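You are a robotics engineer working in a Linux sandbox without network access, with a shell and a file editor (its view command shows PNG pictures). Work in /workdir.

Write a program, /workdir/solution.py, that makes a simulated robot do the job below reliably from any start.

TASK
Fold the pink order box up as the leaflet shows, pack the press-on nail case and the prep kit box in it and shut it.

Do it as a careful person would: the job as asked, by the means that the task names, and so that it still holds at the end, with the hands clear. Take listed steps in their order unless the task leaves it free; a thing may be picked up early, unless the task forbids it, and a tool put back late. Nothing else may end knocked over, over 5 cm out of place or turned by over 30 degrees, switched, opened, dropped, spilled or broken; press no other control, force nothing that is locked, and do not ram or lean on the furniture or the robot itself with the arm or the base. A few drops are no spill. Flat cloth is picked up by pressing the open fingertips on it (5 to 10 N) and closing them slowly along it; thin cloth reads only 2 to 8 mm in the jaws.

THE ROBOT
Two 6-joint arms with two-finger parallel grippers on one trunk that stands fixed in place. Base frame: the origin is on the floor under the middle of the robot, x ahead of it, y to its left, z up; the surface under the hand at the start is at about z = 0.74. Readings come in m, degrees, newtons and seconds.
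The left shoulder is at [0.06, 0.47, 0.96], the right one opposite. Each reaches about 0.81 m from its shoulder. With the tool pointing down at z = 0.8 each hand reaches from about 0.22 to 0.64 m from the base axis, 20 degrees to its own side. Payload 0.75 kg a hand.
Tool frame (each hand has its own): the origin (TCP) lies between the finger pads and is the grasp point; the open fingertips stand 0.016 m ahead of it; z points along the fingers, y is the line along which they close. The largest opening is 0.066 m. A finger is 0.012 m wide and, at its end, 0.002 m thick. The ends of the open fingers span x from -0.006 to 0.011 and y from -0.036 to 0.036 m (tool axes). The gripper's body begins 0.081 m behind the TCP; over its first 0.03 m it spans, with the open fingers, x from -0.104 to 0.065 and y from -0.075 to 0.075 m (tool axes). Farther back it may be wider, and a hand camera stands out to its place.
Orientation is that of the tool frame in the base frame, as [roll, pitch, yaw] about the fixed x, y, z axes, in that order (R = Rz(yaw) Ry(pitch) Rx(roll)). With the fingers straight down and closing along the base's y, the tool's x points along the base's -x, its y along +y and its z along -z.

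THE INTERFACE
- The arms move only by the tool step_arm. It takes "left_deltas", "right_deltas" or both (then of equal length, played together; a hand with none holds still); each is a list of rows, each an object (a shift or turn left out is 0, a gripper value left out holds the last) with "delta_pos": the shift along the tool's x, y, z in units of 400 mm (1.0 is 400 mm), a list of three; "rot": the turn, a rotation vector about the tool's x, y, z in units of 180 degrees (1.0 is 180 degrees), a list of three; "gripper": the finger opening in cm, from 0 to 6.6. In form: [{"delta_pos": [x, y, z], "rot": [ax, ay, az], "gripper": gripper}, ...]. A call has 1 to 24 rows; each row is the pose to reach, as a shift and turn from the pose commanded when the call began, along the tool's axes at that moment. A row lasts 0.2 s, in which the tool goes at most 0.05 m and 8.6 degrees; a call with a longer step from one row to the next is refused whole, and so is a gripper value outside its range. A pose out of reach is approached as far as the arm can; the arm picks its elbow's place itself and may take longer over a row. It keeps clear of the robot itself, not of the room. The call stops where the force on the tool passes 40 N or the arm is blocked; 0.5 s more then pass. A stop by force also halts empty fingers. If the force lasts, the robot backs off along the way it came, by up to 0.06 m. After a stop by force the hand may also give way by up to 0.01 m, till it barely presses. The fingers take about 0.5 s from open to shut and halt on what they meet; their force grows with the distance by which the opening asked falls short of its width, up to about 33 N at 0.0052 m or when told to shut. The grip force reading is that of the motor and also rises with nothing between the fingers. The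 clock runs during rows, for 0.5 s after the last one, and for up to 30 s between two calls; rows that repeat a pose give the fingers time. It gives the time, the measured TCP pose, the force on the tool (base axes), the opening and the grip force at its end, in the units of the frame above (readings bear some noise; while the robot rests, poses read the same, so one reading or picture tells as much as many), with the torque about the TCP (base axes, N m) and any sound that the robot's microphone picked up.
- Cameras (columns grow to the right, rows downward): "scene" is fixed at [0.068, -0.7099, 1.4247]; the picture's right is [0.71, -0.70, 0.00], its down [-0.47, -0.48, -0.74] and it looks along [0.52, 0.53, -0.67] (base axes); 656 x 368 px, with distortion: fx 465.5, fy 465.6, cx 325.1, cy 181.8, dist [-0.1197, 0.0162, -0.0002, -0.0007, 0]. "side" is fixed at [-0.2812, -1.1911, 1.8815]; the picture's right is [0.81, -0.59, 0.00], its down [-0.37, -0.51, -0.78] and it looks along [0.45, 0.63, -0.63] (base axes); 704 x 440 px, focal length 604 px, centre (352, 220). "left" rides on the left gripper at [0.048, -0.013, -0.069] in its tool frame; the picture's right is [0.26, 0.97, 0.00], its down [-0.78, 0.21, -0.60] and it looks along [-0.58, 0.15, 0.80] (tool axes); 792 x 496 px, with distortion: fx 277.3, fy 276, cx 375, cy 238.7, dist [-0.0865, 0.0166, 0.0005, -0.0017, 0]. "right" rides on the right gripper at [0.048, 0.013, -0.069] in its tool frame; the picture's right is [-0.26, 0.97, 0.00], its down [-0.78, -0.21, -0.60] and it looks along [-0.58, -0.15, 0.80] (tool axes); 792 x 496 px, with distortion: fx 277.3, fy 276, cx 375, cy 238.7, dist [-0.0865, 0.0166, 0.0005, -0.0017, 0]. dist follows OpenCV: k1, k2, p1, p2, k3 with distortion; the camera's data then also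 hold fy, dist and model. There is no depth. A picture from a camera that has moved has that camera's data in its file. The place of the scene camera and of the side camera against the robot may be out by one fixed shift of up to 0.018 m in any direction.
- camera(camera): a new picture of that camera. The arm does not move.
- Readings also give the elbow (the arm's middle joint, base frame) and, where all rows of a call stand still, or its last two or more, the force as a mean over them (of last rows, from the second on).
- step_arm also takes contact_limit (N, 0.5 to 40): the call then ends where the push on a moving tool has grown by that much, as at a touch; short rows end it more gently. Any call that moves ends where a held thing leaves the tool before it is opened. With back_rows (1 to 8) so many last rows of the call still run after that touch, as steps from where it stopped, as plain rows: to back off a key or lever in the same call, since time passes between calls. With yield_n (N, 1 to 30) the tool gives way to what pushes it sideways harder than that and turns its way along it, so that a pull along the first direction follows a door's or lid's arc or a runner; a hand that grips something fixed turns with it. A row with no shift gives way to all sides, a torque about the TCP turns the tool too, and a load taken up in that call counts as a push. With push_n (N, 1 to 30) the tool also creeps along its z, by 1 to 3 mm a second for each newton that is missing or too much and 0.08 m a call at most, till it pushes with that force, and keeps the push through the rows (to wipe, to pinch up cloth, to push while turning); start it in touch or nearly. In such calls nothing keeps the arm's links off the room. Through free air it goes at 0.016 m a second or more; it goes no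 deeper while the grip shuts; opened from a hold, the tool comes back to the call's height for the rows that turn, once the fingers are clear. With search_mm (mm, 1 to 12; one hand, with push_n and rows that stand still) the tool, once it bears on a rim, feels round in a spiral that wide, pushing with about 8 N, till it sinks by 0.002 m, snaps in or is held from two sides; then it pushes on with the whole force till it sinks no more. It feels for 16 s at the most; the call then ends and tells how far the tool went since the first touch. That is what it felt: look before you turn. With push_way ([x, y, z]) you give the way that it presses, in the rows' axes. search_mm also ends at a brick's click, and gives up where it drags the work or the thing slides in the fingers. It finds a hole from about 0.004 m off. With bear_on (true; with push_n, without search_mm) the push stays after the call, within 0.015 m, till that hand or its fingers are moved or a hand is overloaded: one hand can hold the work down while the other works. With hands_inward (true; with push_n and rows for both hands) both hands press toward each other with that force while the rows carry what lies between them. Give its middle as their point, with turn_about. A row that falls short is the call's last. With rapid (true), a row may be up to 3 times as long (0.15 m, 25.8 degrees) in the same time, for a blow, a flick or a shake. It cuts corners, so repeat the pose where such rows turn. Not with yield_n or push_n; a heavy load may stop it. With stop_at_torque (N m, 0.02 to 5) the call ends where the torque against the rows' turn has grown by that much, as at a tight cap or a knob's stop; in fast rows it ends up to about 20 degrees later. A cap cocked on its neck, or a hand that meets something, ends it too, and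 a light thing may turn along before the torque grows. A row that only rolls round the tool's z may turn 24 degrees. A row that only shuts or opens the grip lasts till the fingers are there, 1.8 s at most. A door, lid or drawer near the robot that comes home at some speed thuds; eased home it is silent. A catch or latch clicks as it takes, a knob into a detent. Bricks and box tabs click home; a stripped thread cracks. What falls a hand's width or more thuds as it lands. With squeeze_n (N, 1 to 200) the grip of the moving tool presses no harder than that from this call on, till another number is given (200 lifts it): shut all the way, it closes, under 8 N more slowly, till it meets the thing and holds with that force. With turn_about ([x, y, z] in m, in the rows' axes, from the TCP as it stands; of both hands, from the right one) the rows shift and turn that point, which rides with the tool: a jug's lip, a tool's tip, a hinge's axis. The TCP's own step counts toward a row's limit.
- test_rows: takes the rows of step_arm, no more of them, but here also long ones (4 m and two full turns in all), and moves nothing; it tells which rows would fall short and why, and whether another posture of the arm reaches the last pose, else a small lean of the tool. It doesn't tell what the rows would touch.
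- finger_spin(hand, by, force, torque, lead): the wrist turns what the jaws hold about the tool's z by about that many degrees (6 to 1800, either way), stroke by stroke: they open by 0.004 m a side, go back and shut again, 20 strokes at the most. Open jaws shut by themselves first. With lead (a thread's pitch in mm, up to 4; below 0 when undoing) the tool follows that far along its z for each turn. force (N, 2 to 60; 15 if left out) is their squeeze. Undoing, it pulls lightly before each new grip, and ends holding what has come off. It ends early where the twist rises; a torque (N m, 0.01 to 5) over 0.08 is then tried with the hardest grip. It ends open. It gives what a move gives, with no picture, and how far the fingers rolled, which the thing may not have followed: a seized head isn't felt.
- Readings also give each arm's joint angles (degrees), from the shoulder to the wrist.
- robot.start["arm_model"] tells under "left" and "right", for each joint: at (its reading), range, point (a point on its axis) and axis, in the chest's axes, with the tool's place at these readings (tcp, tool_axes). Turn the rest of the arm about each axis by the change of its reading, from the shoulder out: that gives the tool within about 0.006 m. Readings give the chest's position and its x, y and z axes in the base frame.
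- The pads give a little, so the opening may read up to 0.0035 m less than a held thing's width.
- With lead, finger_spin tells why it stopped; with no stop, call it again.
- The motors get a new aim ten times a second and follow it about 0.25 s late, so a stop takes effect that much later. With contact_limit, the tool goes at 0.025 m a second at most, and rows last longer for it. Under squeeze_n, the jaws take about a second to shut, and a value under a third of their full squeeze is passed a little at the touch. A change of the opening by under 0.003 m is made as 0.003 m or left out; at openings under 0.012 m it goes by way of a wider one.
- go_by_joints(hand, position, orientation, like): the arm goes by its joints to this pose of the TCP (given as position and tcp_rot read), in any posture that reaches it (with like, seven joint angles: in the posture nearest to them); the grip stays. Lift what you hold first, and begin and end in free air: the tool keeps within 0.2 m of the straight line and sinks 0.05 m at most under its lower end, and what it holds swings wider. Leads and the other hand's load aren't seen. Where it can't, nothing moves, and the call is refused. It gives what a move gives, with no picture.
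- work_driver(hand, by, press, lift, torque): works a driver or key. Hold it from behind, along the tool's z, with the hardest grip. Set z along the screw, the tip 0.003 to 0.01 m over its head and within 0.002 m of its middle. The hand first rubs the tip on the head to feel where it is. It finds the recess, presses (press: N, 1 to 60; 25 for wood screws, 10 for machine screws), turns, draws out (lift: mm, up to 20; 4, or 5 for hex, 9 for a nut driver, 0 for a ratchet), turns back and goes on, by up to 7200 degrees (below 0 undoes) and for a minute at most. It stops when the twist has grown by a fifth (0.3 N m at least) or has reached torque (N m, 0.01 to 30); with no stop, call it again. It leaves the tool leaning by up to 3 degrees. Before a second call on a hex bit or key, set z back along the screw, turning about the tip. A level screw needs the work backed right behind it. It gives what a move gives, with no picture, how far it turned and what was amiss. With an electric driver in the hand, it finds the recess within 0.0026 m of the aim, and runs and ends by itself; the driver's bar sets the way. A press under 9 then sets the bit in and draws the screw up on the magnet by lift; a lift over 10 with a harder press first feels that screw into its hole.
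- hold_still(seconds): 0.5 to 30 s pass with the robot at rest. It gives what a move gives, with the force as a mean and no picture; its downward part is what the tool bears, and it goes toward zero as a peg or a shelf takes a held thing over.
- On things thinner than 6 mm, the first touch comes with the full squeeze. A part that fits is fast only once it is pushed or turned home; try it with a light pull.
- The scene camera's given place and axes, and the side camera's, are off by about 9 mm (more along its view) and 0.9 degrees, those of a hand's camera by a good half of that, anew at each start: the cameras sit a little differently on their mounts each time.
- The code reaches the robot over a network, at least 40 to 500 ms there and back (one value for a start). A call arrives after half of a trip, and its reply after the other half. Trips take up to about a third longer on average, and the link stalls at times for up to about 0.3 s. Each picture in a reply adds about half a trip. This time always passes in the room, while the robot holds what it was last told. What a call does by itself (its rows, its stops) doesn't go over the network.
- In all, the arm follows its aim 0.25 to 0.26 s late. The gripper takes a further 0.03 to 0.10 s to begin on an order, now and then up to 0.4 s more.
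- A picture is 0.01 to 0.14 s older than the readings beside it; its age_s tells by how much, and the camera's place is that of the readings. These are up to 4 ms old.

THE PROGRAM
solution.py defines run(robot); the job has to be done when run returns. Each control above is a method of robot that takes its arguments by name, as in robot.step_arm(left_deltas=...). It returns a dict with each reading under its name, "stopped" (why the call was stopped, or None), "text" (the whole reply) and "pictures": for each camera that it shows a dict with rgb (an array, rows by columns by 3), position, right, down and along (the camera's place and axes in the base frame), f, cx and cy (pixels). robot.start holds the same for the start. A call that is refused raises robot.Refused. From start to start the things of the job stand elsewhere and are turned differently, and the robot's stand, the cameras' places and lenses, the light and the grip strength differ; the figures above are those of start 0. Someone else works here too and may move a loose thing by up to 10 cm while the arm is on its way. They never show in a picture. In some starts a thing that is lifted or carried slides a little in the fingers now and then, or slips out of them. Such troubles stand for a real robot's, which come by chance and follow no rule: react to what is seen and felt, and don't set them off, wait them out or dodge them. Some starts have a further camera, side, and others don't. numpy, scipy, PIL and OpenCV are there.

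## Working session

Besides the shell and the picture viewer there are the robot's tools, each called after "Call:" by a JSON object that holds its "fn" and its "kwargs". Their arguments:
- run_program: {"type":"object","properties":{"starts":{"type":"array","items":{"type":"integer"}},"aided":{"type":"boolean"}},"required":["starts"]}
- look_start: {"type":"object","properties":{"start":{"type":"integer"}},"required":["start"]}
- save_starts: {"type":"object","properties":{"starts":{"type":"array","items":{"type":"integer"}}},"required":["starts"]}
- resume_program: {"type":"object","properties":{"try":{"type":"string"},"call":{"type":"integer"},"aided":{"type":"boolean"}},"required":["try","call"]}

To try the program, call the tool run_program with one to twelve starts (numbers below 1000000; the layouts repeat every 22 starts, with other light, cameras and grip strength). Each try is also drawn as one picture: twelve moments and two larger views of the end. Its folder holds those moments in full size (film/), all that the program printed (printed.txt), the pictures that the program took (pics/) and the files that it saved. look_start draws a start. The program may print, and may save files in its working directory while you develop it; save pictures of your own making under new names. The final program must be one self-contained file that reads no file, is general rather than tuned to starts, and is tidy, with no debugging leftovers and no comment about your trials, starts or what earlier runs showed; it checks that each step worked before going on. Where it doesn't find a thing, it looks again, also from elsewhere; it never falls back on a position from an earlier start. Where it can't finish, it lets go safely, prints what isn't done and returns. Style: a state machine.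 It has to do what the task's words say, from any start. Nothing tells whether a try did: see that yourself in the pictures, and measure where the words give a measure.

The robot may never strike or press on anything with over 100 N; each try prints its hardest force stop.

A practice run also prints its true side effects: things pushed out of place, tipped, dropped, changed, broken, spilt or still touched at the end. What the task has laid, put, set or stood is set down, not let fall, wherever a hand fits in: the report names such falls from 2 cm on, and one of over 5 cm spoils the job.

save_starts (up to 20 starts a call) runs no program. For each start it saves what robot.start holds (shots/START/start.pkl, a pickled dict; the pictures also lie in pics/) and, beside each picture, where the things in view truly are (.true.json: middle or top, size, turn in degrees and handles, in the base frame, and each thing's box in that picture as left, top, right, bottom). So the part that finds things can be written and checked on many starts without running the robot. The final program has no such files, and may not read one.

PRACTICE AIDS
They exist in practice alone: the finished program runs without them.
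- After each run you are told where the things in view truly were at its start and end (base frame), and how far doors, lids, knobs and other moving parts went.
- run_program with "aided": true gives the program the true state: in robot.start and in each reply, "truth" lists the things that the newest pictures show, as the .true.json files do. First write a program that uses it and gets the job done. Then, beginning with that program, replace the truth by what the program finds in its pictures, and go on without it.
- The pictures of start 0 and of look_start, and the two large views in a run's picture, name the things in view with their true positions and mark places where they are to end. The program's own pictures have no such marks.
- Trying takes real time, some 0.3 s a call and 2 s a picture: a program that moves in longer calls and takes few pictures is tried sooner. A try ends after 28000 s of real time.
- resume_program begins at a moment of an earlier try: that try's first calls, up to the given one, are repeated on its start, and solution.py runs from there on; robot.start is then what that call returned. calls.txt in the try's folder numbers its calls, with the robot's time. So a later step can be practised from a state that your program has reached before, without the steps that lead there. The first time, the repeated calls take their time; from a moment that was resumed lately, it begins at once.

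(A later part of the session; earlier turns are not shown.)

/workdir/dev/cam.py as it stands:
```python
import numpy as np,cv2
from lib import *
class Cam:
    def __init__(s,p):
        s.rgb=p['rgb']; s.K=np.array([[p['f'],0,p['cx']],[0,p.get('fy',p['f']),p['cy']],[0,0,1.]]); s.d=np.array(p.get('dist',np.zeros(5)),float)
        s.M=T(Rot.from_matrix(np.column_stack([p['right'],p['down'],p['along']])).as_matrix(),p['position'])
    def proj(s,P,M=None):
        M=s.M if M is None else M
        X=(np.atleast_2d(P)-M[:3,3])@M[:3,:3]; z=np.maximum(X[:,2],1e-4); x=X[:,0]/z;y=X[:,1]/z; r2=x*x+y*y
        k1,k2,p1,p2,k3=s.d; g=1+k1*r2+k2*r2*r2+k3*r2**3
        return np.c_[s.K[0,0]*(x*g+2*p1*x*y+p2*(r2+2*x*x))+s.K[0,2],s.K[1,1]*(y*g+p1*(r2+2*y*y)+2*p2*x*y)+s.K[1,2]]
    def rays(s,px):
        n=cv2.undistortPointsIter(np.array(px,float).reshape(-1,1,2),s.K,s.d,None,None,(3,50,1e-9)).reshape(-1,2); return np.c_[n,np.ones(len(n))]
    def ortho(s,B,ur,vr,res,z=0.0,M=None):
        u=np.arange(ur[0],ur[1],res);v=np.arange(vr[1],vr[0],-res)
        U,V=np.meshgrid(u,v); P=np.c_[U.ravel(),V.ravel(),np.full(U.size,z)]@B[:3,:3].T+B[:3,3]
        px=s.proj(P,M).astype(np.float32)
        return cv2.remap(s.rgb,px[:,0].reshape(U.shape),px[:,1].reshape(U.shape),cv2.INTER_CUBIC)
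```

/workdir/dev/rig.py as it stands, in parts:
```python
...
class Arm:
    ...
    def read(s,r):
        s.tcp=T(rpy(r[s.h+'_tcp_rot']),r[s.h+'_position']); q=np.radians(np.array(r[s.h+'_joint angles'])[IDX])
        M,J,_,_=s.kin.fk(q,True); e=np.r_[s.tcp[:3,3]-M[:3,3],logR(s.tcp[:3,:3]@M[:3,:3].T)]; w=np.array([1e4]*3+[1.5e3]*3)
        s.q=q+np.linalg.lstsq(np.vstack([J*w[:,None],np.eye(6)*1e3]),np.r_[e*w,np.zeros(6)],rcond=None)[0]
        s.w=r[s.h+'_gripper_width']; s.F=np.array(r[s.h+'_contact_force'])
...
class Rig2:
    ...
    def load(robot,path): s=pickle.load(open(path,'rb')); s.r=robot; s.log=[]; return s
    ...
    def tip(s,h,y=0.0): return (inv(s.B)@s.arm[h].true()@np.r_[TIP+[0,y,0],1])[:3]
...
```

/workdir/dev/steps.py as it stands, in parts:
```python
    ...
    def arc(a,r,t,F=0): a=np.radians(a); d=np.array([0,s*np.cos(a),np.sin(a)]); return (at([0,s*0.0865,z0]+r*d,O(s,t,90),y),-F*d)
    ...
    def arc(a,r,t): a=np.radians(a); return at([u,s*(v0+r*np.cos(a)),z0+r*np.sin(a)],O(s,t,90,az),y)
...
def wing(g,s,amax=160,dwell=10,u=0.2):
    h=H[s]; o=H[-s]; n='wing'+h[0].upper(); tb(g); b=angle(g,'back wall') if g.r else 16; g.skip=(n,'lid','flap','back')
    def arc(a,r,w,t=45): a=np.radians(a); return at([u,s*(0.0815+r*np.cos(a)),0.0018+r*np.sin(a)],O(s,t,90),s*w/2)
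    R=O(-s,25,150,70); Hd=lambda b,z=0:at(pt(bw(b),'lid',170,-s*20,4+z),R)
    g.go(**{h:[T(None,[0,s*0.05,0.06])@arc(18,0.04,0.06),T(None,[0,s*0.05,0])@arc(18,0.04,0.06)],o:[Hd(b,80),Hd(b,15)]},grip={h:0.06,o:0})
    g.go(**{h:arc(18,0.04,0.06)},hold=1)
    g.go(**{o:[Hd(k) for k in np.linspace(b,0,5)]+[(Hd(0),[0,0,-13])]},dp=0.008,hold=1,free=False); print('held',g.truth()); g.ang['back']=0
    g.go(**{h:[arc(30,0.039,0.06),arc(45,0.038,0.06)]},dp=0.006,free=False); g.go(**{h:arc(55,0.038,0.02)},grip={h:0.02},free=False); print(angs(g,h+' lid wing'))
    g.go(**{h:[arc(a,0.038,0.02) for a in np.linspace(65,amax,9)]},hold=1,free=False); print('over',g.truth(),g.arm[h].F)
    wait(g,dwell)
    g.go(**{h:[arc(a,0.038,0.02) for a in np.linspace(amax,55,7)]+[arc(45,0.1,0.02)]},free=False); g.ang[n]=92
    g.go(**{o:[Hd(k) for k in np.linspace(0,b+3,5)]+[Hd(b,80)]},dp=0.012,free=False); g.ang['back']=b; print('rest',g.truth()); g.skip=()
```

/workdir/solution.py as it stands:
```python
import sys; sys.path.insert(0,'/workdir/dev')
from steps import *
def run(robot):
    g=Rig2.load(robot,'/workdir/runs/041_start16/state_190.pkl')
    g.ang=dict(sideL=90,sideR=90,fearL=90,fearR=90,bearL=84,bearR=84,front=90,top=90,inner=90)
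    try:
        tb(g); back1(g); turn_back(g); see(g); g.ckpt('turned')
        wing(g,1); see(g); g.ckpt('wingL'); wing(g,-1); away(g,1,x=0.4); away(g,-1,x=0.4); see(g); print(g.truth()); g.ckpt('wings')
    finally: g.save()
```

```bash
cd /workdir; cat dev/lib.py dev/rig.py dev/geo.py dev/dry.py
```

```text
import numpy as np, pickle, time
from scipy.spatial.transform import Rotation as Rot
def rpy(a): return Rot.from_euler('xyz',a,degrees=True).as_matrix()
def rv(v): return Rot.from_rotvec(v).as_matrix()
def logR(R): return Rot.from_matrix(R).as_rotvec()
def unit(v): v=np.array(v,float); return v/np.linalg.norm(v)
def T(R=None,p=None):
    M=np.eye(4)
    if R is not None: M[:3,:3]=R
    if p is not None: M[:3,3]=p
    return M
def inv(M): return T(M[:3,:3].T,-M[:3,:3].T@M[:3,3])
def toolR(z,x):
    z=unit(z); x=np.array(x,float); x=unit(x-z*(x@z)); return np.column_stack([x,np.cross(z,x),z])
def Rz(d): return rv([0,0,np.radians(d)])
def Ry(d): return rv([0,np.radians(d),0])
def Rx(d): return rv([np.radians(d),0,0])
DOWN=toolR([0,0,-1],[-1,0,0])
IDX=[0,1,3,4,5,6]
def skew(a): return np.array([[0,-a[2],a[1]],[a[2],0,-a[0]],[-a[1],a[0],0]])
class Kin:
    def __init__(s,start,side):
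        m=start['arm_model'][side]
        C=T(np.array(start['chest axes']).T,start['chest position'])
        s.at=np.radians(np.array(m['at'])[IDX]); s.rng=np.radians(np.array(m['range'])[IDX])
        s.pt=[C[:3,:3]@m['point'][i]+C[:3,3] for i in IDX]
        s.ax=[unit(C[:3,:3]@m['axis'][i]) for i in IDX]
        s.K=[skew(a) for a in s.ax]; s.K2=[k@k for k in s.K]
        s.M=C@T(Rot.from_matrix(np.array(m['tool_axes']).T).as_matrix(),m['tcp'])
    def fk(s,q,jac=False):
        R=np.eye(3);p=np.zeros(3);A=[];P=[]
        for i in range(6):
            A.append(R@s.ax[i]);P.append(R@s.pt[i]+p)
            d=q[i]-s.at[i]; r=np.eye(3)+np.sin(d)*s.K[i]+(1-np.cos(d))*s.K2[i]
            p=p+R@(s.pt[i]-r@s.pt[i]); R=R@r
        M=T(R,p)@s.M
        if not jac: return M
        A=np.array(A);P=np.array(P)
        return M,np.vstack([np.cross(A,M[:3,3]-P).T,A.T]),A,P
    def ik(s,G,q):
        q=np.array(q,float)
        for _ in range(60):
            M,J,_,_=s.fk(q,True)
            e=np.r_[G[:3,3]-M[:3,3],logR(G[:3,:3]@M[:3,:3].T)]
            if np.abs(e).max()<1e-6: break
            d=J.T@np.linalg.solve(J@J.T+1e-5*np.eye(6),e)
            q+=d*min(1,0.3/np.abs(d).max())
        return q,np.abs(e).max()
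def interp(A,B,f):
    return T(A[:3,:3]@rv(logR(A[:3,:3].T@B[:3,:3])*f),A[:3,3]+(B[:3,3]-A[:3,3])*f)
def dist(A,B): return np.linalg.norm(A[:3,3]-B[:3,3]),np.degrees(np.linalg.norm(logR(A[:3,:3].T@B[:3,:3])))
class Rig:
    def __init__(s,robot):
        s.r=robot; s.last=robot.start; s.log=[]
        s.cmd={h:s.pose(h) for h in('left','right')}
        s.kin={h:Kin(robot.start,h) for h in('left','right')} if 'arm_model' in robot.start else None
        s.log.append(('start',{k:v for k,v in robot.start.items()},None))
    def pose(s,h): return T(rpy(s.last[h+'_tcp_rot']),s.last[h+'_position'])
    def q(s,h): return np.radians(np.array(s.last[h+'_joint angles'])[IDX])
    def rows(s,paths,grip={},**kw):
        n=max(len(p) for p in paths.values())
        for a in range(0,n,24):
            args={}
            for h,p in paths.items():
                p=(list(p)+[p[-1]]*n)[:n][a:a+24]; I=inv(s.cmd[h]); R=[]
                for G in p:
                    D=I@G; row={'delta_pos':(D[:3,3]/0.4).tolist(),'rot':(logR(D[:3,:3])/np.pi).tolist()}
                    if h in grip: row['gripper']=grip[h]*100
                    R.append(row)
                args[h+'_deltas']=R; s.cmd[h]=p[-1].copy()
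            s.last=s.r.step_arm(**args,**kw)
            s.log.append(('move',s.last,{h:c.copy() for h,c in s.cmd.items()}))
            if s.last['stopped']: print('STOP',s.last['stopped']); return False
        return True
    def line(s,A,B,dp=0.03,dr=7):
        d,r=dist(A,B); n=max(1,int(np.ceil(max(d/dp,r/dr))))
        return [interp(A,B,(i+1)/n) for i in range(n)]
    def go(s,left=None,right=None,dp=0.03,dr=7,grip={},hold=0,**kw):
        P={}
        for h,G in(('left',left),('right',right)):
            if G is None: continue
            if not isinstance(G,list): G=[G]
            A=s.cmd[h];P[h]=[]
            for B in G: P[h]+=s.line(A,B,dp,dr);A=B
            P[h]+=[A]*hold
        return s.rows(P,grip,**kw)
    def pic(s,c):
        r=s.r.camera(camera=c); s.log.append(('pic',r,dict(cam=c,last=s.last))); return r
    def save(s): pickle.dump(s.log,open('log.pkl','wb'))
from lib import *
from cam import Cam
import blank, fing, os
from scipy.optimize import least_squares
np.set_printoptions(precision=1,suppress=True,linewidth=200)
TIP=np.array([0.0035,0,0.016])
HANDS=('left','right')
KP=np.array([200,265,240,50,140,10.]); FR=np.radians([.18,1.08,.53,.15,.3,.15]); BI=np.radians([0,-.52,.08,0,0,0]); LEARN=np.radians([.08,.35,.2,0,.1,0])
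def ori(az,tilt,spin=0): return Rz(az)@Ry(-tilt)@DOWN@Rz(spin)
def at(p,R,y=0.0): return T(R,np.array(p,float)-R@(TIP+[0,y,0]))
PRIOR=np.r_[np.radians([.7,.7,.9,1.2,1.5,3]),np.radians([.4,.7,.4]),[.0015,.0015,.002],np.radians([.4]*3),np.radians([.25]*3),[.002]*3]
MEAN=np.zeros(21); MEAN[6:9]=np.radians([.2,-.7,-.4])
class Arm:
    def __init__(s,start,h):
        s.h=h; s.kin=Kin(start,h); s.x=MEAN.copy(); s.C=None
        s.read(start); s.cmd=s.tcp.copy(); s.qd=s.q.copy(); s.sg=np.zeros(6)
        s.fr=np.radians([.18,1.08,.53,.15,.3,.15]); s.bias=np.radians([0,-.52,.08,0,0,0]); s.turn=s.q.copy()
    def read(s,r):
        s.tcp=T(rpy(r[s.h+'_tcp_rot']),r[s.h+'_position']); q=np.radians(np.array(r[s.h+'_joint angles'])[IDX])
        M,J,_,_=s.kin.fk(q,True); e=np.r_[s.tcp[:3,3]-M[:3,3],logR(s.tcp[:3,:3]@M[:3,:3].T)]; w=np.array([1e4]*3+[1.5e3]*3)
        s.q=q+np.linalg.lstsq(np.vstack([J*w[:,None],np.eye(6)*1e3]),np.r_[e*w,np.zeros(6)],rcond=None)[0]
        s.w=r[s.h+'_gripper_width']; s.F=np.array(r[s.h+'_contact_force'])
    def true(s,q=None,x=None):
        q=s.q if q is None else q; x=s.x if x is None else x
        M,J,A,P=s.kin.fk(q,True); g=np.zeros(6)
        lev=lambda r,a: r[0]*a[1]-r[1]*a[0]
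        g[1]=x[6]*lev(P[4]-P[1],A[1])/0.4; g[2]=x[7]*lev(P[4]-P[2],A[2])/0.3; g[4]=x[8]*lev(M[:3,2],A[4])
        W=s.kin.fk(q+x[:6]+g); W[:3,3]+=W[:3,:3]@x[9:12]; R=rv(x[15:18])
        return T(R,P[1]-R@P[1]+x[18:21])@W
    def cam(s,q=None,x=None):
        x=s.x if x is None else x; R=rv(x[12:15])
        return s.true(q,x)@T(R,TIP-R@TIP)@s.C
    def solve(s,G,q):
        q=np.array(q,float)
        for _ in range(40):
            M=s.true(q); J=s.kin.fk(q,True)[1]; e=np.r_[G[:3,3]-M[:3,3],logR(G[:3,:3]@M[:3,:3].T)]
            if np.abs(e).max()<2e-5: break
            d=J.T@np.linalg.solve(J@J.T+1e-5*np.eye(6),e); q+=d*min(1,0.3/np.abs(d).max())
        if np.abs(e).max()>2e-3 or (q<s.kin.rng[:,0]+0.02).any() or (q>s.kin.rng[:,1]-0.02).any() or q[2]<0.3: raise ValueError(f'unreachable {s.h} {np.degrees(q)} {np.abs(e).max()}')
        return q
    force=np.zeros(3); dq=np.zeros(6)
    def aim(s,G,F=np.zeros(3)):
        q=s.solve(G,s.qd); M,J,_,_=s.kin.fk(q,True); dq=J.T@np.r_[F,np.cross(M[:3,:3]@TIP,F)]/KP
        s.sg=np.clip(s.sg+(q+dq-s.qd-s.dq)/np.radians(0.08),-1,1); s.qd=q; s.dq=dq; s.force=F
        s.qc=q+dq+s.sg*s.fr+s.bias
        return s.kin.fk(s.qc)
    def learn(s,q0):
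        e=(s.qd-s.q)*(np.abs(s.sg)>0.99)*((s.q-q0)*s.sg>np.radians(0.1)); e=np.clip(e,-0.02,0.02)
        s.fr=np.clip(s.fr+0.25*e*s.sg,FR-LEARN,FR+LEARN); s.bias=np.clip(s.bias+0.25*e,BI-LEARN,BI+LEARN)
    def resync(s): s.force=np.zeros(3); s.dq=np.zeros(6); s.cmd=s.tcp.copy(); s.qd=s.q.copy(); s.sg=np.clip(-s.bias/(s.fr+1e-4),-1,1)
    def goal(s): return s.true(s.qd)
class Rig2:
    def __init__(s,robot):
        s.r=robot; s.last=robot.start; s.n=0; s.log=[]; s.arm={h:Arm(robot.start,h) for h in HANDS}; s.obs=[]; s.B=None
    def __getstate__(s): return {k:v for k,v in s.__dict__.items() if k not in('r','log')}
    def ckpt(s,name=''): pickle.dump(s,open(f'state_{s.n}.pkl','wb')); print('ckpt',name,s.n,'t',s.last.get('time_s'))
    @staticmethod
    def load(robot,path): s=pickle.load(open(path,'rb')); s.r=robot; s.log=[]; return s
    def save(s): pickle.dump(s.log,open('log.pkl','wb'))
    def rows(s,paths,grip={},free=True,**kw):
        n=max(len(p) for p in paths.values()); C={h:[s.arm[h].cmd] for h in paths}
        for i in range(n):
            new={}
            for h,p in paths.items(): G=p[min(i,len(p)-1)]; new[h]=s.arm[h].aim(*G) if isinstance(G,tuple) else s.arm[h].aim(G)
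            m=int(max(max(d/0.047,r/8.2) for d,r in(dist(C[h][-1],new[h]) for h in paths)))+1
            for h in paths: A=C[h][-1]; C[h]+=[interp(A,new[h],(j+1)/m) for j in range(m)]
        n=len(C[h])-1
        for a in range(0,n,24):
            args={}
            for h in paths:
                A=s.arm[h]; I=inv(A.cmd); R=[]
                for G in C[h][a+1:a+25]:
                    D=I@G; row={'delta_pos':(D[:3,3]/0.4).tolist(),'rot':(logR(D[:3,:3])/np.pi).tolist()}
                    if h in grip: row['gripper']=grip[h]*100
                    R.append(row)
                args[h+'_deltas']=R; A.cmd=G
            s.n+=1; s.last=s.r.step_arm(**args,**kw); q0={h:A.q for h,A in s.arm.items()}
            for A in s.arm.values(): A.read(s.last)
            s.log.append(('move',s.last,{h:(A.qd.copy(),A.sg.copy(),A.q.copy(),A.cmd.copy()) for h,A in s.arm.items()}))
            for k,v in s.last.items():
                if 'out of reach' in k: print('REACH',k[:5],v); raise SystemExit
            if s.last['stopped']:
                print('STOP',s.last['stopped'])
                for A in s.arm.values(): A.resync()
                return False
            if free and a+24>=n:
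                for h in paths: s.arm[h].learn(q0[h])
        return True
    def go(s,left=None,right=None,dp=0.025,dr=6,grip={},hold=0,box=True,**kw):
        P={}
        for h,G in(('left',left),('right',right)):
            if G is None: continue
            if not isinstance(G,list): G=[G]
            A=s.arm[h].goal();Fa=s.arm[h].force;P[h]=[]
            for B in G:
                B,F=B if isinstance(B,tuple) else (B,np.zeros(3)); F=np.array(F,float)
                if box: B=s.B@B; F=s.B[:3,:3]@F
                d,r=dist(A,B); n=max(1,int(np.ceil(max(d/dp,r/dr,np.linalg.norm(F-Fa)/4)))); P[h]+=[(interp(A,B,(i+1)/n),Fa+(F-Fa)*(i+1)/n) for i in range(n)];A=B;Fa=F
            P[h]+=[(A,Fa)]*hold
        return s.rows(P,grip,**kw)
    def settle(s,*hs,tol=0.8,n=2):
        for _ in range(n):
            P={}
            for h in hs:
                if np.linalg.norm(s.err(h))>tol: A=s.arm[h]; P[h]=[A.goal()]*2; A.qd=A.q.copy()
            if P: s.rows(P)
    def pic(s,c):
        s.n+=1; r=s.r.camera(camera=c); s.log.append(('pic',r,dict(cam=c,last=s.last,M=s.arm[c].cam() if c in s.arm and s.arm[c].C is not None else None,B=s.B))); s.tr=r.get('truth'); return Cam(r['pictures'][c])
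    def calib(s,h,c=None):
        A=s.arm[h]; c=c or s.pic(h)
        if A.C is None:
            A.C,inf=fing.finger_fit(c,inv(A.tcp)@c.M,A.w)
        M,inf=blank.fit(c,inv(s.B)@A.cam())
        if inf is None or inf['n']<0.5*inf['nok']: print('calib fail',h); return
        cov=np.linalg.inv(inf['H']/1.5**2+np.eye(6))+np.diag([5e-4**2]*3+[2e-3**2]*3)
        s.obs.append((h,A.q.copy(),s.B@M,np.linalg.inv(np.linalg.cholesky(cov))))
        e0=1000*((s.B@M@inv(A.cam())@A.true())[:3,3]-A.true()[:3,3])
        def f(z):
            x=MEAN+z*PRIOR; r=[z]
            for hh,q,W,S in s.obs:
                if hh==h: D=inv(W)@A.cam(q,x); r.append(S@np.r_[D[:3,3],logR(D[:3,:3])])
            return np.concatenate(r)
        A.x=MEAN+least_squares(f,(A.x-MEAN)/PRIOR,max_nfev=4).x*PRIOR
        print('calib',h,inf['n'],inf['nok'],'innov',e0)
    def tip(s,h,y=0.0): return (inv(s.B)@s.arm[h].true()@np.r_[TIP+[0,y,0],1])[:3]
    def err(s,h): A=s.arm[h]; return 1000*(inv(s.B)[:3,:3]@((A.true()-A.goal())@np.r_[TIP,1])[:3])
    def truth(s):
        o=[]
        for t in s.last.get('truth',[]):
            if t['name']=='pink order box': o.append(f"box{np.round(1000*(inv(s.B)@np.r_[t['centre'],1])[:3]).astype(int).tolist()} y{t['yaw']} t{t['tilt']}")
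            elif 'now' in t and abs(t['now'])>0.6: o.append(''.join(w[0] for w in t['name'].split()[3:])+f"={t['now']:.0f}")
        return ' '.join(sorted(o))
    def say(s,tag,h,y=0.0): print(tag,'tip',1000*s.tip(h,y),'err',s.err(h),'F',s.arm[h].F,s.truth())
from lib import *
import cv2
from scipy.spatial import ConvexHull
HT=0.00125
def _rect(u0,u1,v0,v1): return [(u0,v0),(u1,v0),(u1,v1),(u0,v1)]
# name: (parent, hinge point, outward direction, outline) in flat mm
PAN={'base':(None,None,None,_rect(-66.7,66.7,-86.5,86.5)),
 'front':('base',(-66.7,0),(-1,0),_rect(-123.6,-66.7,-89,89)),
 'top':('front',(-123.6,0),(-1,0),_rect(-130.3,-123.6,-84.5,84.5)),
 'inner':('top',(-130.3,0),(-1,0),[(-130.3,84.5),(-186,82),(-186,-82),(-130.3,-84.5)]),
 'back':('base',(66.7,0),(1,0),_rect(66.7,123.7,-87.5,87.5)),
 'lid':('back',(123.7,0),(1,0),_rect(123.7,246.9,-82,82)),
 'flap':('lid',(246.9,0),(1,0),[(246.9,-76),(294.5,-66),(294.5,66),(246.9,76)])}
for n,s in(('L',1),('R',-1)):
    m=lambda P:[(u,v*s) for u,v in P]
    PAN['side'+n]=('base',(0,86.5*s),(0,s),m(_rect(-63.3,63.3,86.5,144)))
    for e,k in(('f',-1),('b',1)):
        PAN[e+'ear'+n]=('side'+n,(63.3*k,0),(k,0),m([(63.3*k,90.5),(122.7*k,90.5),(122.7*k,132.8),(104*k,142.3),(63.3*k,142.3)]))
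    PAN['wing'+n]=('lid',(0,82*s),(0,s),m([(131.5,82),(134,94),(140,102),(158,117.5),(184,131),(222,131),(238,82)]))
def frames(ang):
    F={}
    for n,(p,h,d,o) in PAN.items():
        if p is None: F[n]=np.eye(4); continue
        R=rv(np.cross([d[0],d[1],0],[0,0,1.])*np.radians(ang.get(n,0))); c=np.array([h[0]/1000,h[1]/1000,HT])
        F[n]=F[p]@T(R,c-R@c)
    return F
def pt(ang,n,u,v,z=0.0):
    """point given in flat mm on panel n (z from the mid plane, + = inner face)"""
    return (frames(ang)[n]@[u/1000,v/1000,HT+z/1000,1])[:3]
def _box(x0,x1,y0,y1,z0,z1): return np.array([(x,y,z) for x in(x0,x1) for y in(y0,y1) for z in(z0,z1)],float)
def hand(w,h):
    w=w*500; P={}
    for n,s in(('f+',1),('f-',-1)):
        P[n]=np.array([(x,s*(w+y),z) for z,x0,x1,y0,y1 in((16,-1.35,8.3,-.44,1.8),(-10,-10.5,13.7,2,13),(-40,-21,21,3.5,23),(-55,-27,27,4,26),(-72,-22,22,4,26)) for x in(x0,x1) for y in(y0,y1)])
    P['rail']=_box(-28,28,-76,76,-102,-72); P['house']=_box(-42,26,-26,26,-200,-100); P['dummy']=_box(-115,-42,-26,26,-140,-92)
    c=13 if h=='right' else -13; P['cam']=_box(28,64,c-13,c+13,-92,-68)
    return {k:v/1000 for k,v in P.items()}
def _samp(V,st=0.004):
    H=ConvexHull(V); out=[V]
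    for a,b,c in V[H.simplices]:
        n=int(max(np.linalg.norm(b-a),np.linalg.norm(c-a))/st)+1; i,j=np.meshgrid(np.arange(n+1),np.arange(n+1)); k=i+j<=n
        out.append(a+np.outer(i[k]/n,b-a)+np.outer(j[k]/n,c-a))
    Q=np.vstack(out); return Q[np.unique(np.round(Q/st*1.5),axis=0,return_index=True)[1]],H.equations
_c={}
def hparts(w,h):
    k=(round(w,3),h)
    if k not in _c:
        _c[k]={}
        for n,V in hand(w,h).items():
            S,E=_samp(V,0.002 if n[0]=='f' else 0.005); _c[k][n]=(np.vstack([S,V]),E)
    return _c[k]
def sd(E,P): return (P@E[:,:3].T+E[:,3]).max(1)
_pe={n:ConvexHull(np.array([(u/1000,v/1000,z) for u,v in o for z in(0,2*HT)])).equations for n,(p,h,d,o) in PAN.items()}
def clear(ang,hands,B=None,lim=0.008,skip=()):
    """hands: {h:(pose in box frame,w)}; lists pairs closer than lim (mm)"""
    F=frames(ang); out={}
    W={h:{n:(S@M[:3,:3].T+M[:3,3],E,inv(M)) for n,(S,E) in hparts(w,h).items()} for h,(M,w) in hands.items()}
    for h in W:
        for n,(S,E,I) in W[h].items():
            out[h[0]+n,'table']=S[:,2].min()
            if B is not None:
                X=S@B[:3,:3].T+B[:3,3]; out[h[0]+n,'slab']=np.hypot(np.maximum(X[:,0]-0.172,0),np.maximum(X[:,2]-0.832,0)).min()-0.02
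            if S[:,2].min()>0.25: continue
            for p,Fp in F.items(): out[h[0]+n,p]=sd(_pe[p],(S-Fp[:3,3])@Fp[:3,:3]).min()
    if len(W)==2:
        for n,(S,E,I) in W['left'].items():
            for m,(S2,E2,I2) in W['right'].items(): out['l'+n,'r'+m]=sd(E2,S@I2[:3,:3].T+I2[:3,3]).min()
    return {k:round(v*1000,1) for k,v in out.items() if v<lim and k[1] not in skip}
def draw(ang,hands,views=((0,0),(-90,0),(-90,90)),c=(0,0,0.07),sc=1000,size=(400,330),extra=()):
    polys=[]; F=frames(ang)
    for n,(p,h,d,o) in PAN.items(): polys.append((np.array([(F[n]@[u/1000,v/1000,HT,1])[:3] for u,v in o]),(230,140,160)))
    for h,(M,w) in hands.items():
        for n,V in hand(w,h).items():
            V=V@M[:3,:3].T+M[:3,3]
            for s in ConvexHull(V).simplices: polys.append((V[s],(90,160,90) if h=='left' else (90,120,200)))
    ims=[]
    for az,el in views:
        a,e=np.radians([az,el]); d=np.array([np.cos(a)*np.cos(e),np.sin(a)*np.cos(e),-np.sin(e)]) if az!=-90 else np.array([0,np.cos(e),-np.sin(e)]); r=np.array([np.sin(a),-np.cos(a),0]) if az!=-90 else np.array([1.,0,0]); dn=np.cross(d,r)
        im=np.full((size[1],size[0],3),255,np.uint8); Z=np.full(size[::-1],1e9); X,Y=np.meshgrid(np.arange(size[0]),np.arange(size[1]))
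        for P,col in polys:
            Q=P-c; px=np.c_[Q@r*sc+size[0]/2,Q@dn*sc+size[1]/2]; n=unit(np.cross(P[1]-P[0],P[2]-P[0])+1e-15); m=np.zeros(size[::-1],np.uint8)
            cv2.fillPoly(m,[np.round(px).astype(np.int32)],1); z=Q@d
            if abs(n@d)>0.05: k=np.linalg.lstsq(np.c_[px,np.ones(len(px))],z,rcond=None)[0]; D=np.clip(k[0]*X+k[1]*Y+k[2],z.min(),z.max())
            else: D=np.full(X.shape,z.min())
            if col[0]>200: cv2.polylines(m,[np.round(px).astype(np.int32)],True,2)
            k=(m>0)&(D<Z+1e-4); Z[k]=D[k]; im[k]=np.array(col)*(0.55+0.45*abs(n@unit(d+.4*dn+.3*r))); im[k&(m==2)]=(90,0,30)
        ims.append(im)
    return np.hstack(ims)
def show(rows): cv2.imwrite('/workdir/v.png',np.vstack(rows)[...,::-1])
"""dry run of solution.run: perfect tracking, reports clearances"""
import sys; sys.path.insert(0,'/workdir/dev'); sys.path.insert(0,'/workdir')
import rig,geo,steps,builtins,traceback
from rig import *
worst={}; snaps=[]
def rows(s,paths,grip={},free=True,**kw):
    n=max(len(p) for p in paths.values()); tag=[f.name+str(f.lineno) for f in traceback.extract_stack() if f.filename.endswith(('steps.py','solution.py'))]; tag='/'.join(tag)
    for h,w in grip.items(): s.arm[h].w=w
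    for i in range(n):
        for h,p in paths.items():
            A=s.arm[h]
            try: A.aim(*p[min(i,len(p)-1)]); A.q=A.qd.copy()
            except ValueError as e: worst.setdefault(tag,{})['IK',h]=-1
        if i%2==0 or i==n-1:
            hs={h:(inv(s.B)@A.true(),A.w) for h,A in s.arm.items()}
            for k,v in geo.clear(s.ang,hs,s.B,lim=0.005,skip=getattr(s,'skip',())).items():
                if k[0][1]=='f' and k[1] in('table','base'): continue
                d=worst.setdefault(tag,{}); d[k]=min(d.get(k,99),v)
    snaps.append((tag,dict(s.ang),hs)); return True
Rig2.rows=rows; Rig2.pic=lambda s,c:None; Rig2.ckpt=lambda s,n='':None; Rig2.save=lambda s:None; steps.tb=lambda *a:None; steps.angle=lambda *a:0; steps.wait=lambda *a:None
_p=print; builtins.print=lambda *a,**k:None
import solution; solution.run(None); builtins.print=_p
for t,d in worst.items(): print(t,' '.join(f'{a}:{b}={v:.0f}' for (a,b),v in d.items()))
if len(sys.argv)>1: geo.show([geo.draw(a,h) for t,a,h in snaps if any(t.endswith(x) for x in sys.argv[1:])][:4])
```

```bash
cd /workdir; python3 dev/dry.py; ls runs/041_start16 runs/041_start16/pics | head -40; cat dev/cam.py dev/blank.py dev/fing.py
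```

```text
run7/turn_back291 lf-:fearR=-1 lf+:fearR=-1 lf+:sideR=-1
run8/wing299 lf+:wingL=0 lf-:wingL=2 lrail:wingL=-1
runs/041_start16:
calls.txt
film
film.png
log.pkl
pics
printed.txt
solution.py
state_190.pkl
state_198.pkl

runs/041_start16/pics:
230_side.json
230_side.png
236_scene.json
236_scene.png
237_side.json
237_side.png
246_scene.json
246_scene.png
247_side.json
247_side.png
import numpy as np,cv2
from lib import *
class Cam:
    def __init__(s,p):
        s.rgb=p['rgb']; s.K=np.array([[p['f'],0,p['cx']],[0,p.get('fy',p['f']),p['cy']],[0,0,1.]]); s.d=np.array(p.get('dist',np.zeros(5)),float)
        s.M=T(Rot.from_matrix(np.column_stack([p['right'],p['down'],p['along']])).as_matrix(),p['position'])
    def proj(s,P,M=None):
        M=s.M if M is None else M
        X=(np.atleast_2d(P)-M[:3,3])@M[:3,:3]; z=np.maximum(X[:,2],1e-4); x=X[:,0]/z;y=X[:,1]/z; r2=x*x+y*y
        k1,k2,p1,p2,k3=s.d; g=1+k1*r2+k2*r2*r2+k3*r2**3
        return np.c_[s.K[0,0]*(x*g+2*p1*x*y+p2*(r2+2*x*x))+s.K[0,2],s.K[1,1]*(y*g+p1*(r2+2*y*y)+2*p2*x*y)+s.K[1,2]]
    def rays(s,px):
        n=cv2.undistortPointsIter(np.array(px,float).reshape(-1,1,2),s.K,s.d,None,None,(3,50,1e-9)).reshape(-1,2); return np.c_[n,np.ones(len(n))]
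    def ortho(s,B,ur,vr,res,z=0.0,M=None):
        u=np.arange(ur[0],ur[1],res);v=np.arange(vr[1],vr[0],-res)
        U,V=np.meshgrid(u,v); P=np.c_[U.ravel(),V.ravel(),np.full(U.size,z)]@B[:3,:3].T+B[:3,3]
        px=s.proj(P,M).astype(np.float32)
        return cv2.remap(s.rgb,px[:,0].reshape(U.shape),px[:,1].reshape(U.shape),cv2.INTER_CUBIC)
from cam import *
from scipy.ndimage import map_coordinates as mc, gaussian_filter as gf
TH=0.0025
# half outline (v>0), mm, from the front end to the lid flap
HALF=np.array([(-186,0),(-186,32),(-189,33),(-189,64),(-186,65),(-186,82),(-124,84.5),(-124,89),(-122.7,90.5),(-122.7,132.8),(-104,142.3),(-63.3,142.3),(-63.3,144),(63.3,144),(63.3,142.3),(104,142.3),(122.7,132.8),(122.7,90),(124,86),(131.5,83),(134,94),(140,102),(158,117.5),(184,131),(222,131),(238,83),(247,82),(247,76),(294.5,66),(294.5,0)],float)
def model(half=HALF,step=0.006):
    P=[];N=[];K=[];ID=[]
    for sg in(1,-1):
        h=half*[1,sg]/1000
        for i in range(len(h)-1):
            a,b=h[i],h[i+1];L=np.linalg.norm(b-a)
            if L<0.012: continue
            t=(b-a)/L;n=np.array([-t[1],t[0]])*sg
            for f in np.linspace(0.003/L,1-0.003/L,int(L/step)+1):
                P.append(np.r_[a+(b-a)*f,0]);N.append(np.r_[n,0]);K.append(0);ID.append(i)
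    cre=[((-66.7,-80),(-66.7,80)),((66.7,-80),(66.7,80)),((123.7,-76),(123.7,76)),((246.9,-70),(246.9,70))]
    for sg in(1,-1): cre+=[((-58,86.5*sg),(58,86.5*sg)),((-63.3,95*sg),(-63.3,138*sg)),((63.3,95*sg),(63.3,138*sg)),((135,82*sg),(228,82*sg))]
    for j,(a,b) in enumerate(cre):
        a=np.array(a)/1000;b=np.array(b)/1000;L=np.linalg.norm(b-a);t=(b-a)/L
        for f in np.linspace(0,1,int(L/step)+1): P.append(np.r_[a+(b-a)*f,TH]);N.append([t[1],-t[0],0]);K.append(1);ID.append(100+j)
    return np.array(P),np.array(N),np.array(K),np.array(ID)
def fit(c,M,mod=None,ranges=(30,30,20,12,8,5,4,4),verbose=False):
    """M: camera pose in the blank's frame"""
    P0,N,K,ID=mod or model()
    f=c.rgb.astype(float); D=gf(f[...,0]-f[...,1],0.6); Lm=gf(f.mean(2),0.6); H,W=D.shape
    pink=(D/(3*Lm+20))
    for rg in ranges:
        P=P0.copy(); away=((M[:3,3]-P)*N).sum(1)<0; P[(K==0)&away,2]=TH
        X=(P-M[:3,3])@M[:3,:3]; ok=(X[:,2]>0.02)&(np.hypot(X[:,0],X[:,1])<1.9*X[:,2])
        px=c.proj(P,M); t=c.proj(P+np.cross([0,0,1],N)*1e-3,M)-px; n=np.c_[t[:,1],-t[:,0]]; n/=np.linalg.norm(n,axis=1)[:,None]+1e-12
        dn=c.proj(P+N*1e-3,M)-px; sc=(dn*n).sum(1); n*=np.sign(sc)[:,None]; sc=np.abs(sc)
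        ok&=(px[:,0]>4)&(px[:,0]<W-5)&(px[:,1]>4)&(px[:,1]<H-5)
        s=np.arange(-rg-4,rg+4.01,0.5); S=px[:,None]+n[:,None]*s[None,:,None]
        g=lambda I:mc(I,[S[...,1],S[...,0]],order=1,mode='nearest')
        d=g(D);l=g(Lm);pk=g(pink)
        e0=(d[:,6:-10]-d[:,10:-6])*(pk[:,2:-14]>0.07)*(pk[:,16:]<0.05)*(l[:,16:]>32)
        e1=((l[:,2:-14]+l[:,14:-2])/2-l[:,8:-8])*(pk[:,0:-16]>0.07)*(pk[:,16:]>0.07)*(pk[:,8:-8]>0.09)*3
        e=np.where(K[:,None]==0,e0,e1); j=np.clip(e.argmax(1),1,e.shape[1]-2); I=np.arange(len(j))
        a,b,cc=e[I,j-1],e[I,j],e[I,j+1]; off=s[8:-8][j]+0.25*np.clip((a-cc)/(a-2*b+cc-1e-9),-1,1)
        good=ok&(b>9)&((K==0)|(rg<=12))
        if good.sum()<15: return M,None
        tgt=px+n*off[:,None]
        for it in range(4):
            p0=c.proj(P[good],M); r=((tgt[good]-p0)*n[good]).sum(1)
            J=np.stack([((c.proj(P[good],M@T(rv(dx[3:]),dx[:3]))-p0)*n[good]).sum(1)/1e-5 for dx in np.eye(6)*1e-5],1)
            w=1/(1+(r/max(rg/5,0.7))**2)
            dx=np.linalg.solve(J.T@(J*w[:,None])+np.diag([1e4]*3+[1e3]*3)*(rg/10)**2,J.T@(w*r)); M=M@T(rv(dx[3:]),dx[:3])
    return M,dict(H=J.T@(J*w[:,None]),n=int(good.sum()),nok=int(ok.sum()),rms=float(np.median(np.abs(r))),res=r/sc[good],ID=ID[good],P=P[good],px=tgt[good],all=px[ok],sc=sc[good],away=away[good])
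from cam import *
from scipy.ndimage import map_coordinates as mc, gaussian_filter as gf
FP=np.array([8.3,-1.35,-0.44,1.8,0.207,0.415,0.35,0.094])
def finger_pts(w,fp=FP):
    xa,xb,yi,yo,sa,so,sb,si=fp; P=[];D=[];S=[]
    for sg in(1,-1):
        m=np.array([1,sg,1.])
        A=np.array([xa,w*500+yi,16]);Bp=np.array([xb,w*500+yi,16]);Ao=np.array([xa,w*500+yo,16])
        for a,d,ts,s in((A,Bp-A,np.linspace(.2,.8,8),1),(Ao,np.array([sa,so,-1]),np.linspace(2,22,8),-1),(Bp,np.array([-sb,si,-1]),np.linspace(2,22,8),1)):
            for t in ts: P.append((a+d*t)*m/1000);D.append(unit(d*m));S.append(s*sg)
    return np.array(P),np.array(D),np.array(S)
def finger_fit(c,C,w,fp=FP):
    """C: nominal camera pose in the tool frame"""
    L=np.log(gf(c.rgb.astype(float).mean(2),0.7)+15); Lin=gf(c.rgb.astype(float).mean(2),0.5)
    P,D,S=finger_pts(w,fp)
    def geo(C):
        px=c.proj(P,C); t=c.proj(P+D*1e-4,C)-px; t/=np.linalg.norm(t,axis=1)[:,None]
        return px,np.c_[t[:,1],-t[:,0]]*-S[:,None]
    g=lambda I,X:mc(I,[X[...,1],X[...,0]],order=1,mode='nearest')
    px,n=geo(C)
    J=np.stack([(c.proj(P,T(None,d)@C)-px)/1e-4 for d in np.eye(3)*1e-4],-1)
    G=np.array(np.meshgrid(*[np.arange(-10,10.1,0.8)/1000]*3)).reshape(3,-1).T
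    X=px[None]+np.einsum('pij,gj->gpi',J,G)
    sc=np.clip(g(L,X+2*n)-g(L,X-2*n),-0.2,0.7).mean(1); C=T(None,G[sc.argmax()])@C
    for it in range(4):
        px,n=geo(C); s=np.arange(-5,5.01,0.25); v=g(Lin,px[:,None]+n[:,None]*s[None,:,None])
        e=v[:,8:]-v[:,:-8]; j=np.clip(e.argmax(1),1,e.shape[1]-2);I=np.arange(len(j)); a,b,cc=e[I,j-1],e[I,j],e[I,j+1]
        r=s[4:-4][j]+0.125*np.clip((a-cc)/(a-2*b+cc-1e-9),-1,1); ok=b>15
        A=np.einsum('pij,pi->pj',J,n); wt=ok/(1+(r/0.8)**2)
        dx=np.linalg.solve(A.T@(A*wt[:,None])+1e4*np.eye(3),A.T@(wt*r)); C=T(None,dx)@C
    return C,dict(ok=ok,r=r,px=px+n*r[:,None],n=n,score=sc.max())
```

View /workdir/start0/pics/000_scene.png

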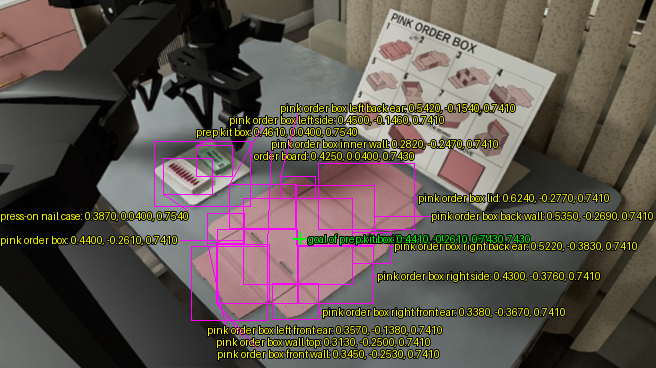

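```bash
cd /workdir; cat > /tmp/t.py <<'E'
import sys; sys.path.insert(0,'/workdir/dev')
from steps import *
g=Rig2.load(None,'/workdir/runs/041_start16/state_190.pkl')
print(g.B, 1000*g.tip('left'), 1000*g.tip('right'), g.arm['left'].w)
print([ (t['centre'],t['yaw']) for t in g.last['truth'] if t['name']=='pink order box'])
for t in g.last['truth']: print(t)
print(np.degrees(g.arm['left'].q))
E
python3 /tmp/t.py; cat runs/042_start16/printed.txt | tail -30
```

```text
[[ 0.   1.   0.   0.3]
 [-1.   0.  -0.  -0.1]
 [-0.   0.   1.   0.7]
 [ 0.   0.   0.   1. ]] [-63.9   2.   20.9] [115.3  -3.   55.9] 0.0085
[([0.343, -0.07, 0.742], -180.0)]
{'name': 'pink order box', 'centre': [0.343, -0.07, 0.742], 'size': [0.173, 0.133, 0.003], 'yaw': -180.0, 'tilt': 0, 'foot_top_z': [0.74, 0.743]}
{'name': 'press-on nail case', 'centre': [0.287, 0.24, 0.754], 'size': [0.112, 0.052, 0.015], 'yaw': -87.0, 'tilt': 0, 'foot_top_z': [0.746, 0.761]}
{'name': 'pink order box inside', 'top': [0.343, -0.072, 0.743], 'size': [0.146, 0.096], 'yaw': -180.0}
{'name': 'prep kit box', 'centre': [0.361, 0.24, 0.754], 'size': [0.09, 0.042, 0.016], 'yaw': -95.0, 'tilt': 0, 'foot_top_z': [0.746, 0.761]}
{'name': 'pink order box inner wall', 'centre': [0.343, -0.01, 0.772], 'handles': [[0.343, -0.01, 0.751]], 'moves': 'turns', 'axis': [1.0, 0.0, 0.0], 'pivot': [0.343, -0.01, 0.8], 'now': 100.1, 'shut_open': [90.0, 0.0]}
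{'name': 'pink order box front wall', 'centre': [0.343, -0.003, 0.77], 'moves': 'turns', 'axis': [1.0, 0.0, 0.0], 'pivot': [0.343, -0.003, 0.741], 'now': 89.7, 'shut_open': [90.0, 0.0]}
{'name': 'pink order box wall top', 'centre': [0.343, -0.006, 0.799], 'moves': 'turns', 'axis': [1.0, 0.0, 0.0], 'pivot': [0.343, -0.003, 0.799], 'now': 80.2, 'shut_open': [90.0, 0.0]}
{'name': 'pink order box back wall', 'centre': [0.343, -0.165, 0.742], 'moves': 'turns', 'axis': [-1.0, 0.0, 0.0], 'pivot': [0.343, -0.137, 0.742], 'now': -0.1, 'shut_open': [90.0, 0.0]}
{'name': 'pink order box right back ear', 'centre': [0.286, -0.136, 0.77], 'handles': [[0.308, -0.139, 0.766]], 'moves': 'turns', 'axis': [0.0, 0.0, 1.0], 'pivot': [0.256, -0.133, 0.771], 'now': 84.0, 'shut_open': [90.0, 0.0]}
{'name': 'pink order box left back ear', 'centre': [0.4, -0.136, 0.77], 'handles': [[0.378, -0.139, 0.759]], 'moves': 'turns', 'axis': [0.0, 0.0, -1.0], 'pivot': [0.429, -0.133, 0.771], 'now': 83.9, 'shut_open': [90.0, 0.0]}
{'name': 'pink order box lid', 'centre': [0.343, -0.255, 0.742], 'moves': 'turns', 'axis': [-1.0, 0.0, 0.0], 'pivot': [0.343, -0.194, 0.742], 'now': 0.1, 'shut_open': [90.0, 0.0]}
{'name': 'pink order box left side', 'centre': [0.429, -0.07, 0.77], 'moves': 'turns', 'axis': [0.0, -1.0, 0.0], 'pivot': [0.429, -0.07, 0.742], 'now': 90.0, 'shut_open': [90.0, 0.0]}
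{'name': 'pink order box right side', 'centre': [0.256, -0.07, 0.77], 'moves': 'turns', 'axis': [0.0, 1.0, 0.0], 'pivot': [0.256, -0.07, 0.742], 'now': 89.9, 'shut_open': [90.0, 0.0]}
{'name': 'pink order box right lid wing', 'centre': [0.24, -0.259, 0.742], 'handles': [[0.22, -0.273, 0.742]], 'moves': 'turns', 'axis': [0.0, 1.0, 0.0], 'pivot': [0.261, -0.256, 0.742], 'now': 0.1, 'shut_open': [90.0, 0.0]}
{'name': 'pink order box left lid wing', 'centre': [0.446, -0.258, 0.742], 'handles': [[0.466, -0.272, 0.742]], 'moves': 'turns', 'axis': [0.0, -1.0, 0.0], 'pivot': [0.425, -0.255, 0.741], 'now': 0.1, 'shut_open': [90.0, 0.0]}
{'name': 'pink order box lid flap', 'centre': [0.344, -0.341, 0.742], 'handles': [[0.344, -0.358, 0.742]], 'moves': 'turns', 'axis': [-1.0, 0.0, 0.0], 'pivot': [0.344, -0.317, 0.742], 'now': 0.0, 'shut_open': [90.0, 0.0]}
[59.5 54.8 56.5 -2.7 69.5 58.4]
up [[0.342, -0.339, 0.785]] box[-2, -1, 50] y-180.0 t0 bw=-1 fw=90 iw=100 lbe=84 ls=90 rbe=84 rs=90 wt=80
pinch 0.0023 8/7/8
[0.7 0.6 1.6] 39/13/-1
[2.  0.1 0.8] 72/11/-1
[1.2 0.4 0.5] 90/12/-1
25/-2/0
[0.  0.8 2.4] 18/-0/53
[-0.6  1.7  1.6] 12/-0/109
rest box[-2, -1, 2] y-180.0 t0 bw=27 fw=90 iw=100 lbe=86 lf=61 ls=90 rbe=87 rs=90 wt=80
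box[-2, -1, 2] y-180.0 t0 bw=27 fw=90 iw=100 lbe=86 lf=61 ls=90 rbe=87 rs=90 wt=80
ckpt back 207 t 621.4
STOP stopped in row 3 (right hand): the force on the tool passed its limit at 43 N (the readings are from after the stop); the commanded pose is now the measured one
36/0/61 37/0/61 36/0/61 34/1/61 29/0/61 29/0/61 w0.0 rest 27/0/61
ckpt crushed 216 t 649.4
5 27/0/61
15 27/0/61
30 27/0/61
30 27/0/61
30 27/0/61
30 27/0/61
```

```bash
cd /workdir; python3 - <<'E'
import re
s=open('dev/steps.py').read()
s=s.replace("+[arc(45,0.1,0.02)]},free=False); g.ang[n]=92","+[arc(45,0.1,0.02),arc(65,0.17,0.02)]},free=False); g.ang[n]=92")
open('dev/steps.py','w').write(s)
E
python3 dev/dry.py
```

```text
run7/turn_back291 lf-:fearR=-1 lf+:fearR=-1 lf+:sideR=-1
run8/wing299 lf+:wingL=0 lf-:wingL=2 lrail:wingL=-1
```

```bash
cd /workdir; sed -n '291p;298,299p' dev/steps.py; python3 dev/dry.py wing299; 
```

```text
    g.go(left=[interp(B0,B1,f)@U@G for f in np.linspace(0,1,20)]+[B1@G],box=False,hold=1,dr=4,free=False); g.B=B1
    g.go(**{h:arc(18,0.04,0.06)},hold=1)
    g.go(**{o:[Hd(k) for k in np.linspace(b,0,5)]+[(Hd(0),[0,0,-13])]},dp=0.008,hold=1,free=False); print('held',g.truth()); g.ang['back']=0
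run7/turn_back291 lf-:fearR=-1 lf+:fearR=-1 lf+:sideR=-1
run8/wing299 lf+:wingL=0 lf-:wingL=2 lrail:wingL=-1
```

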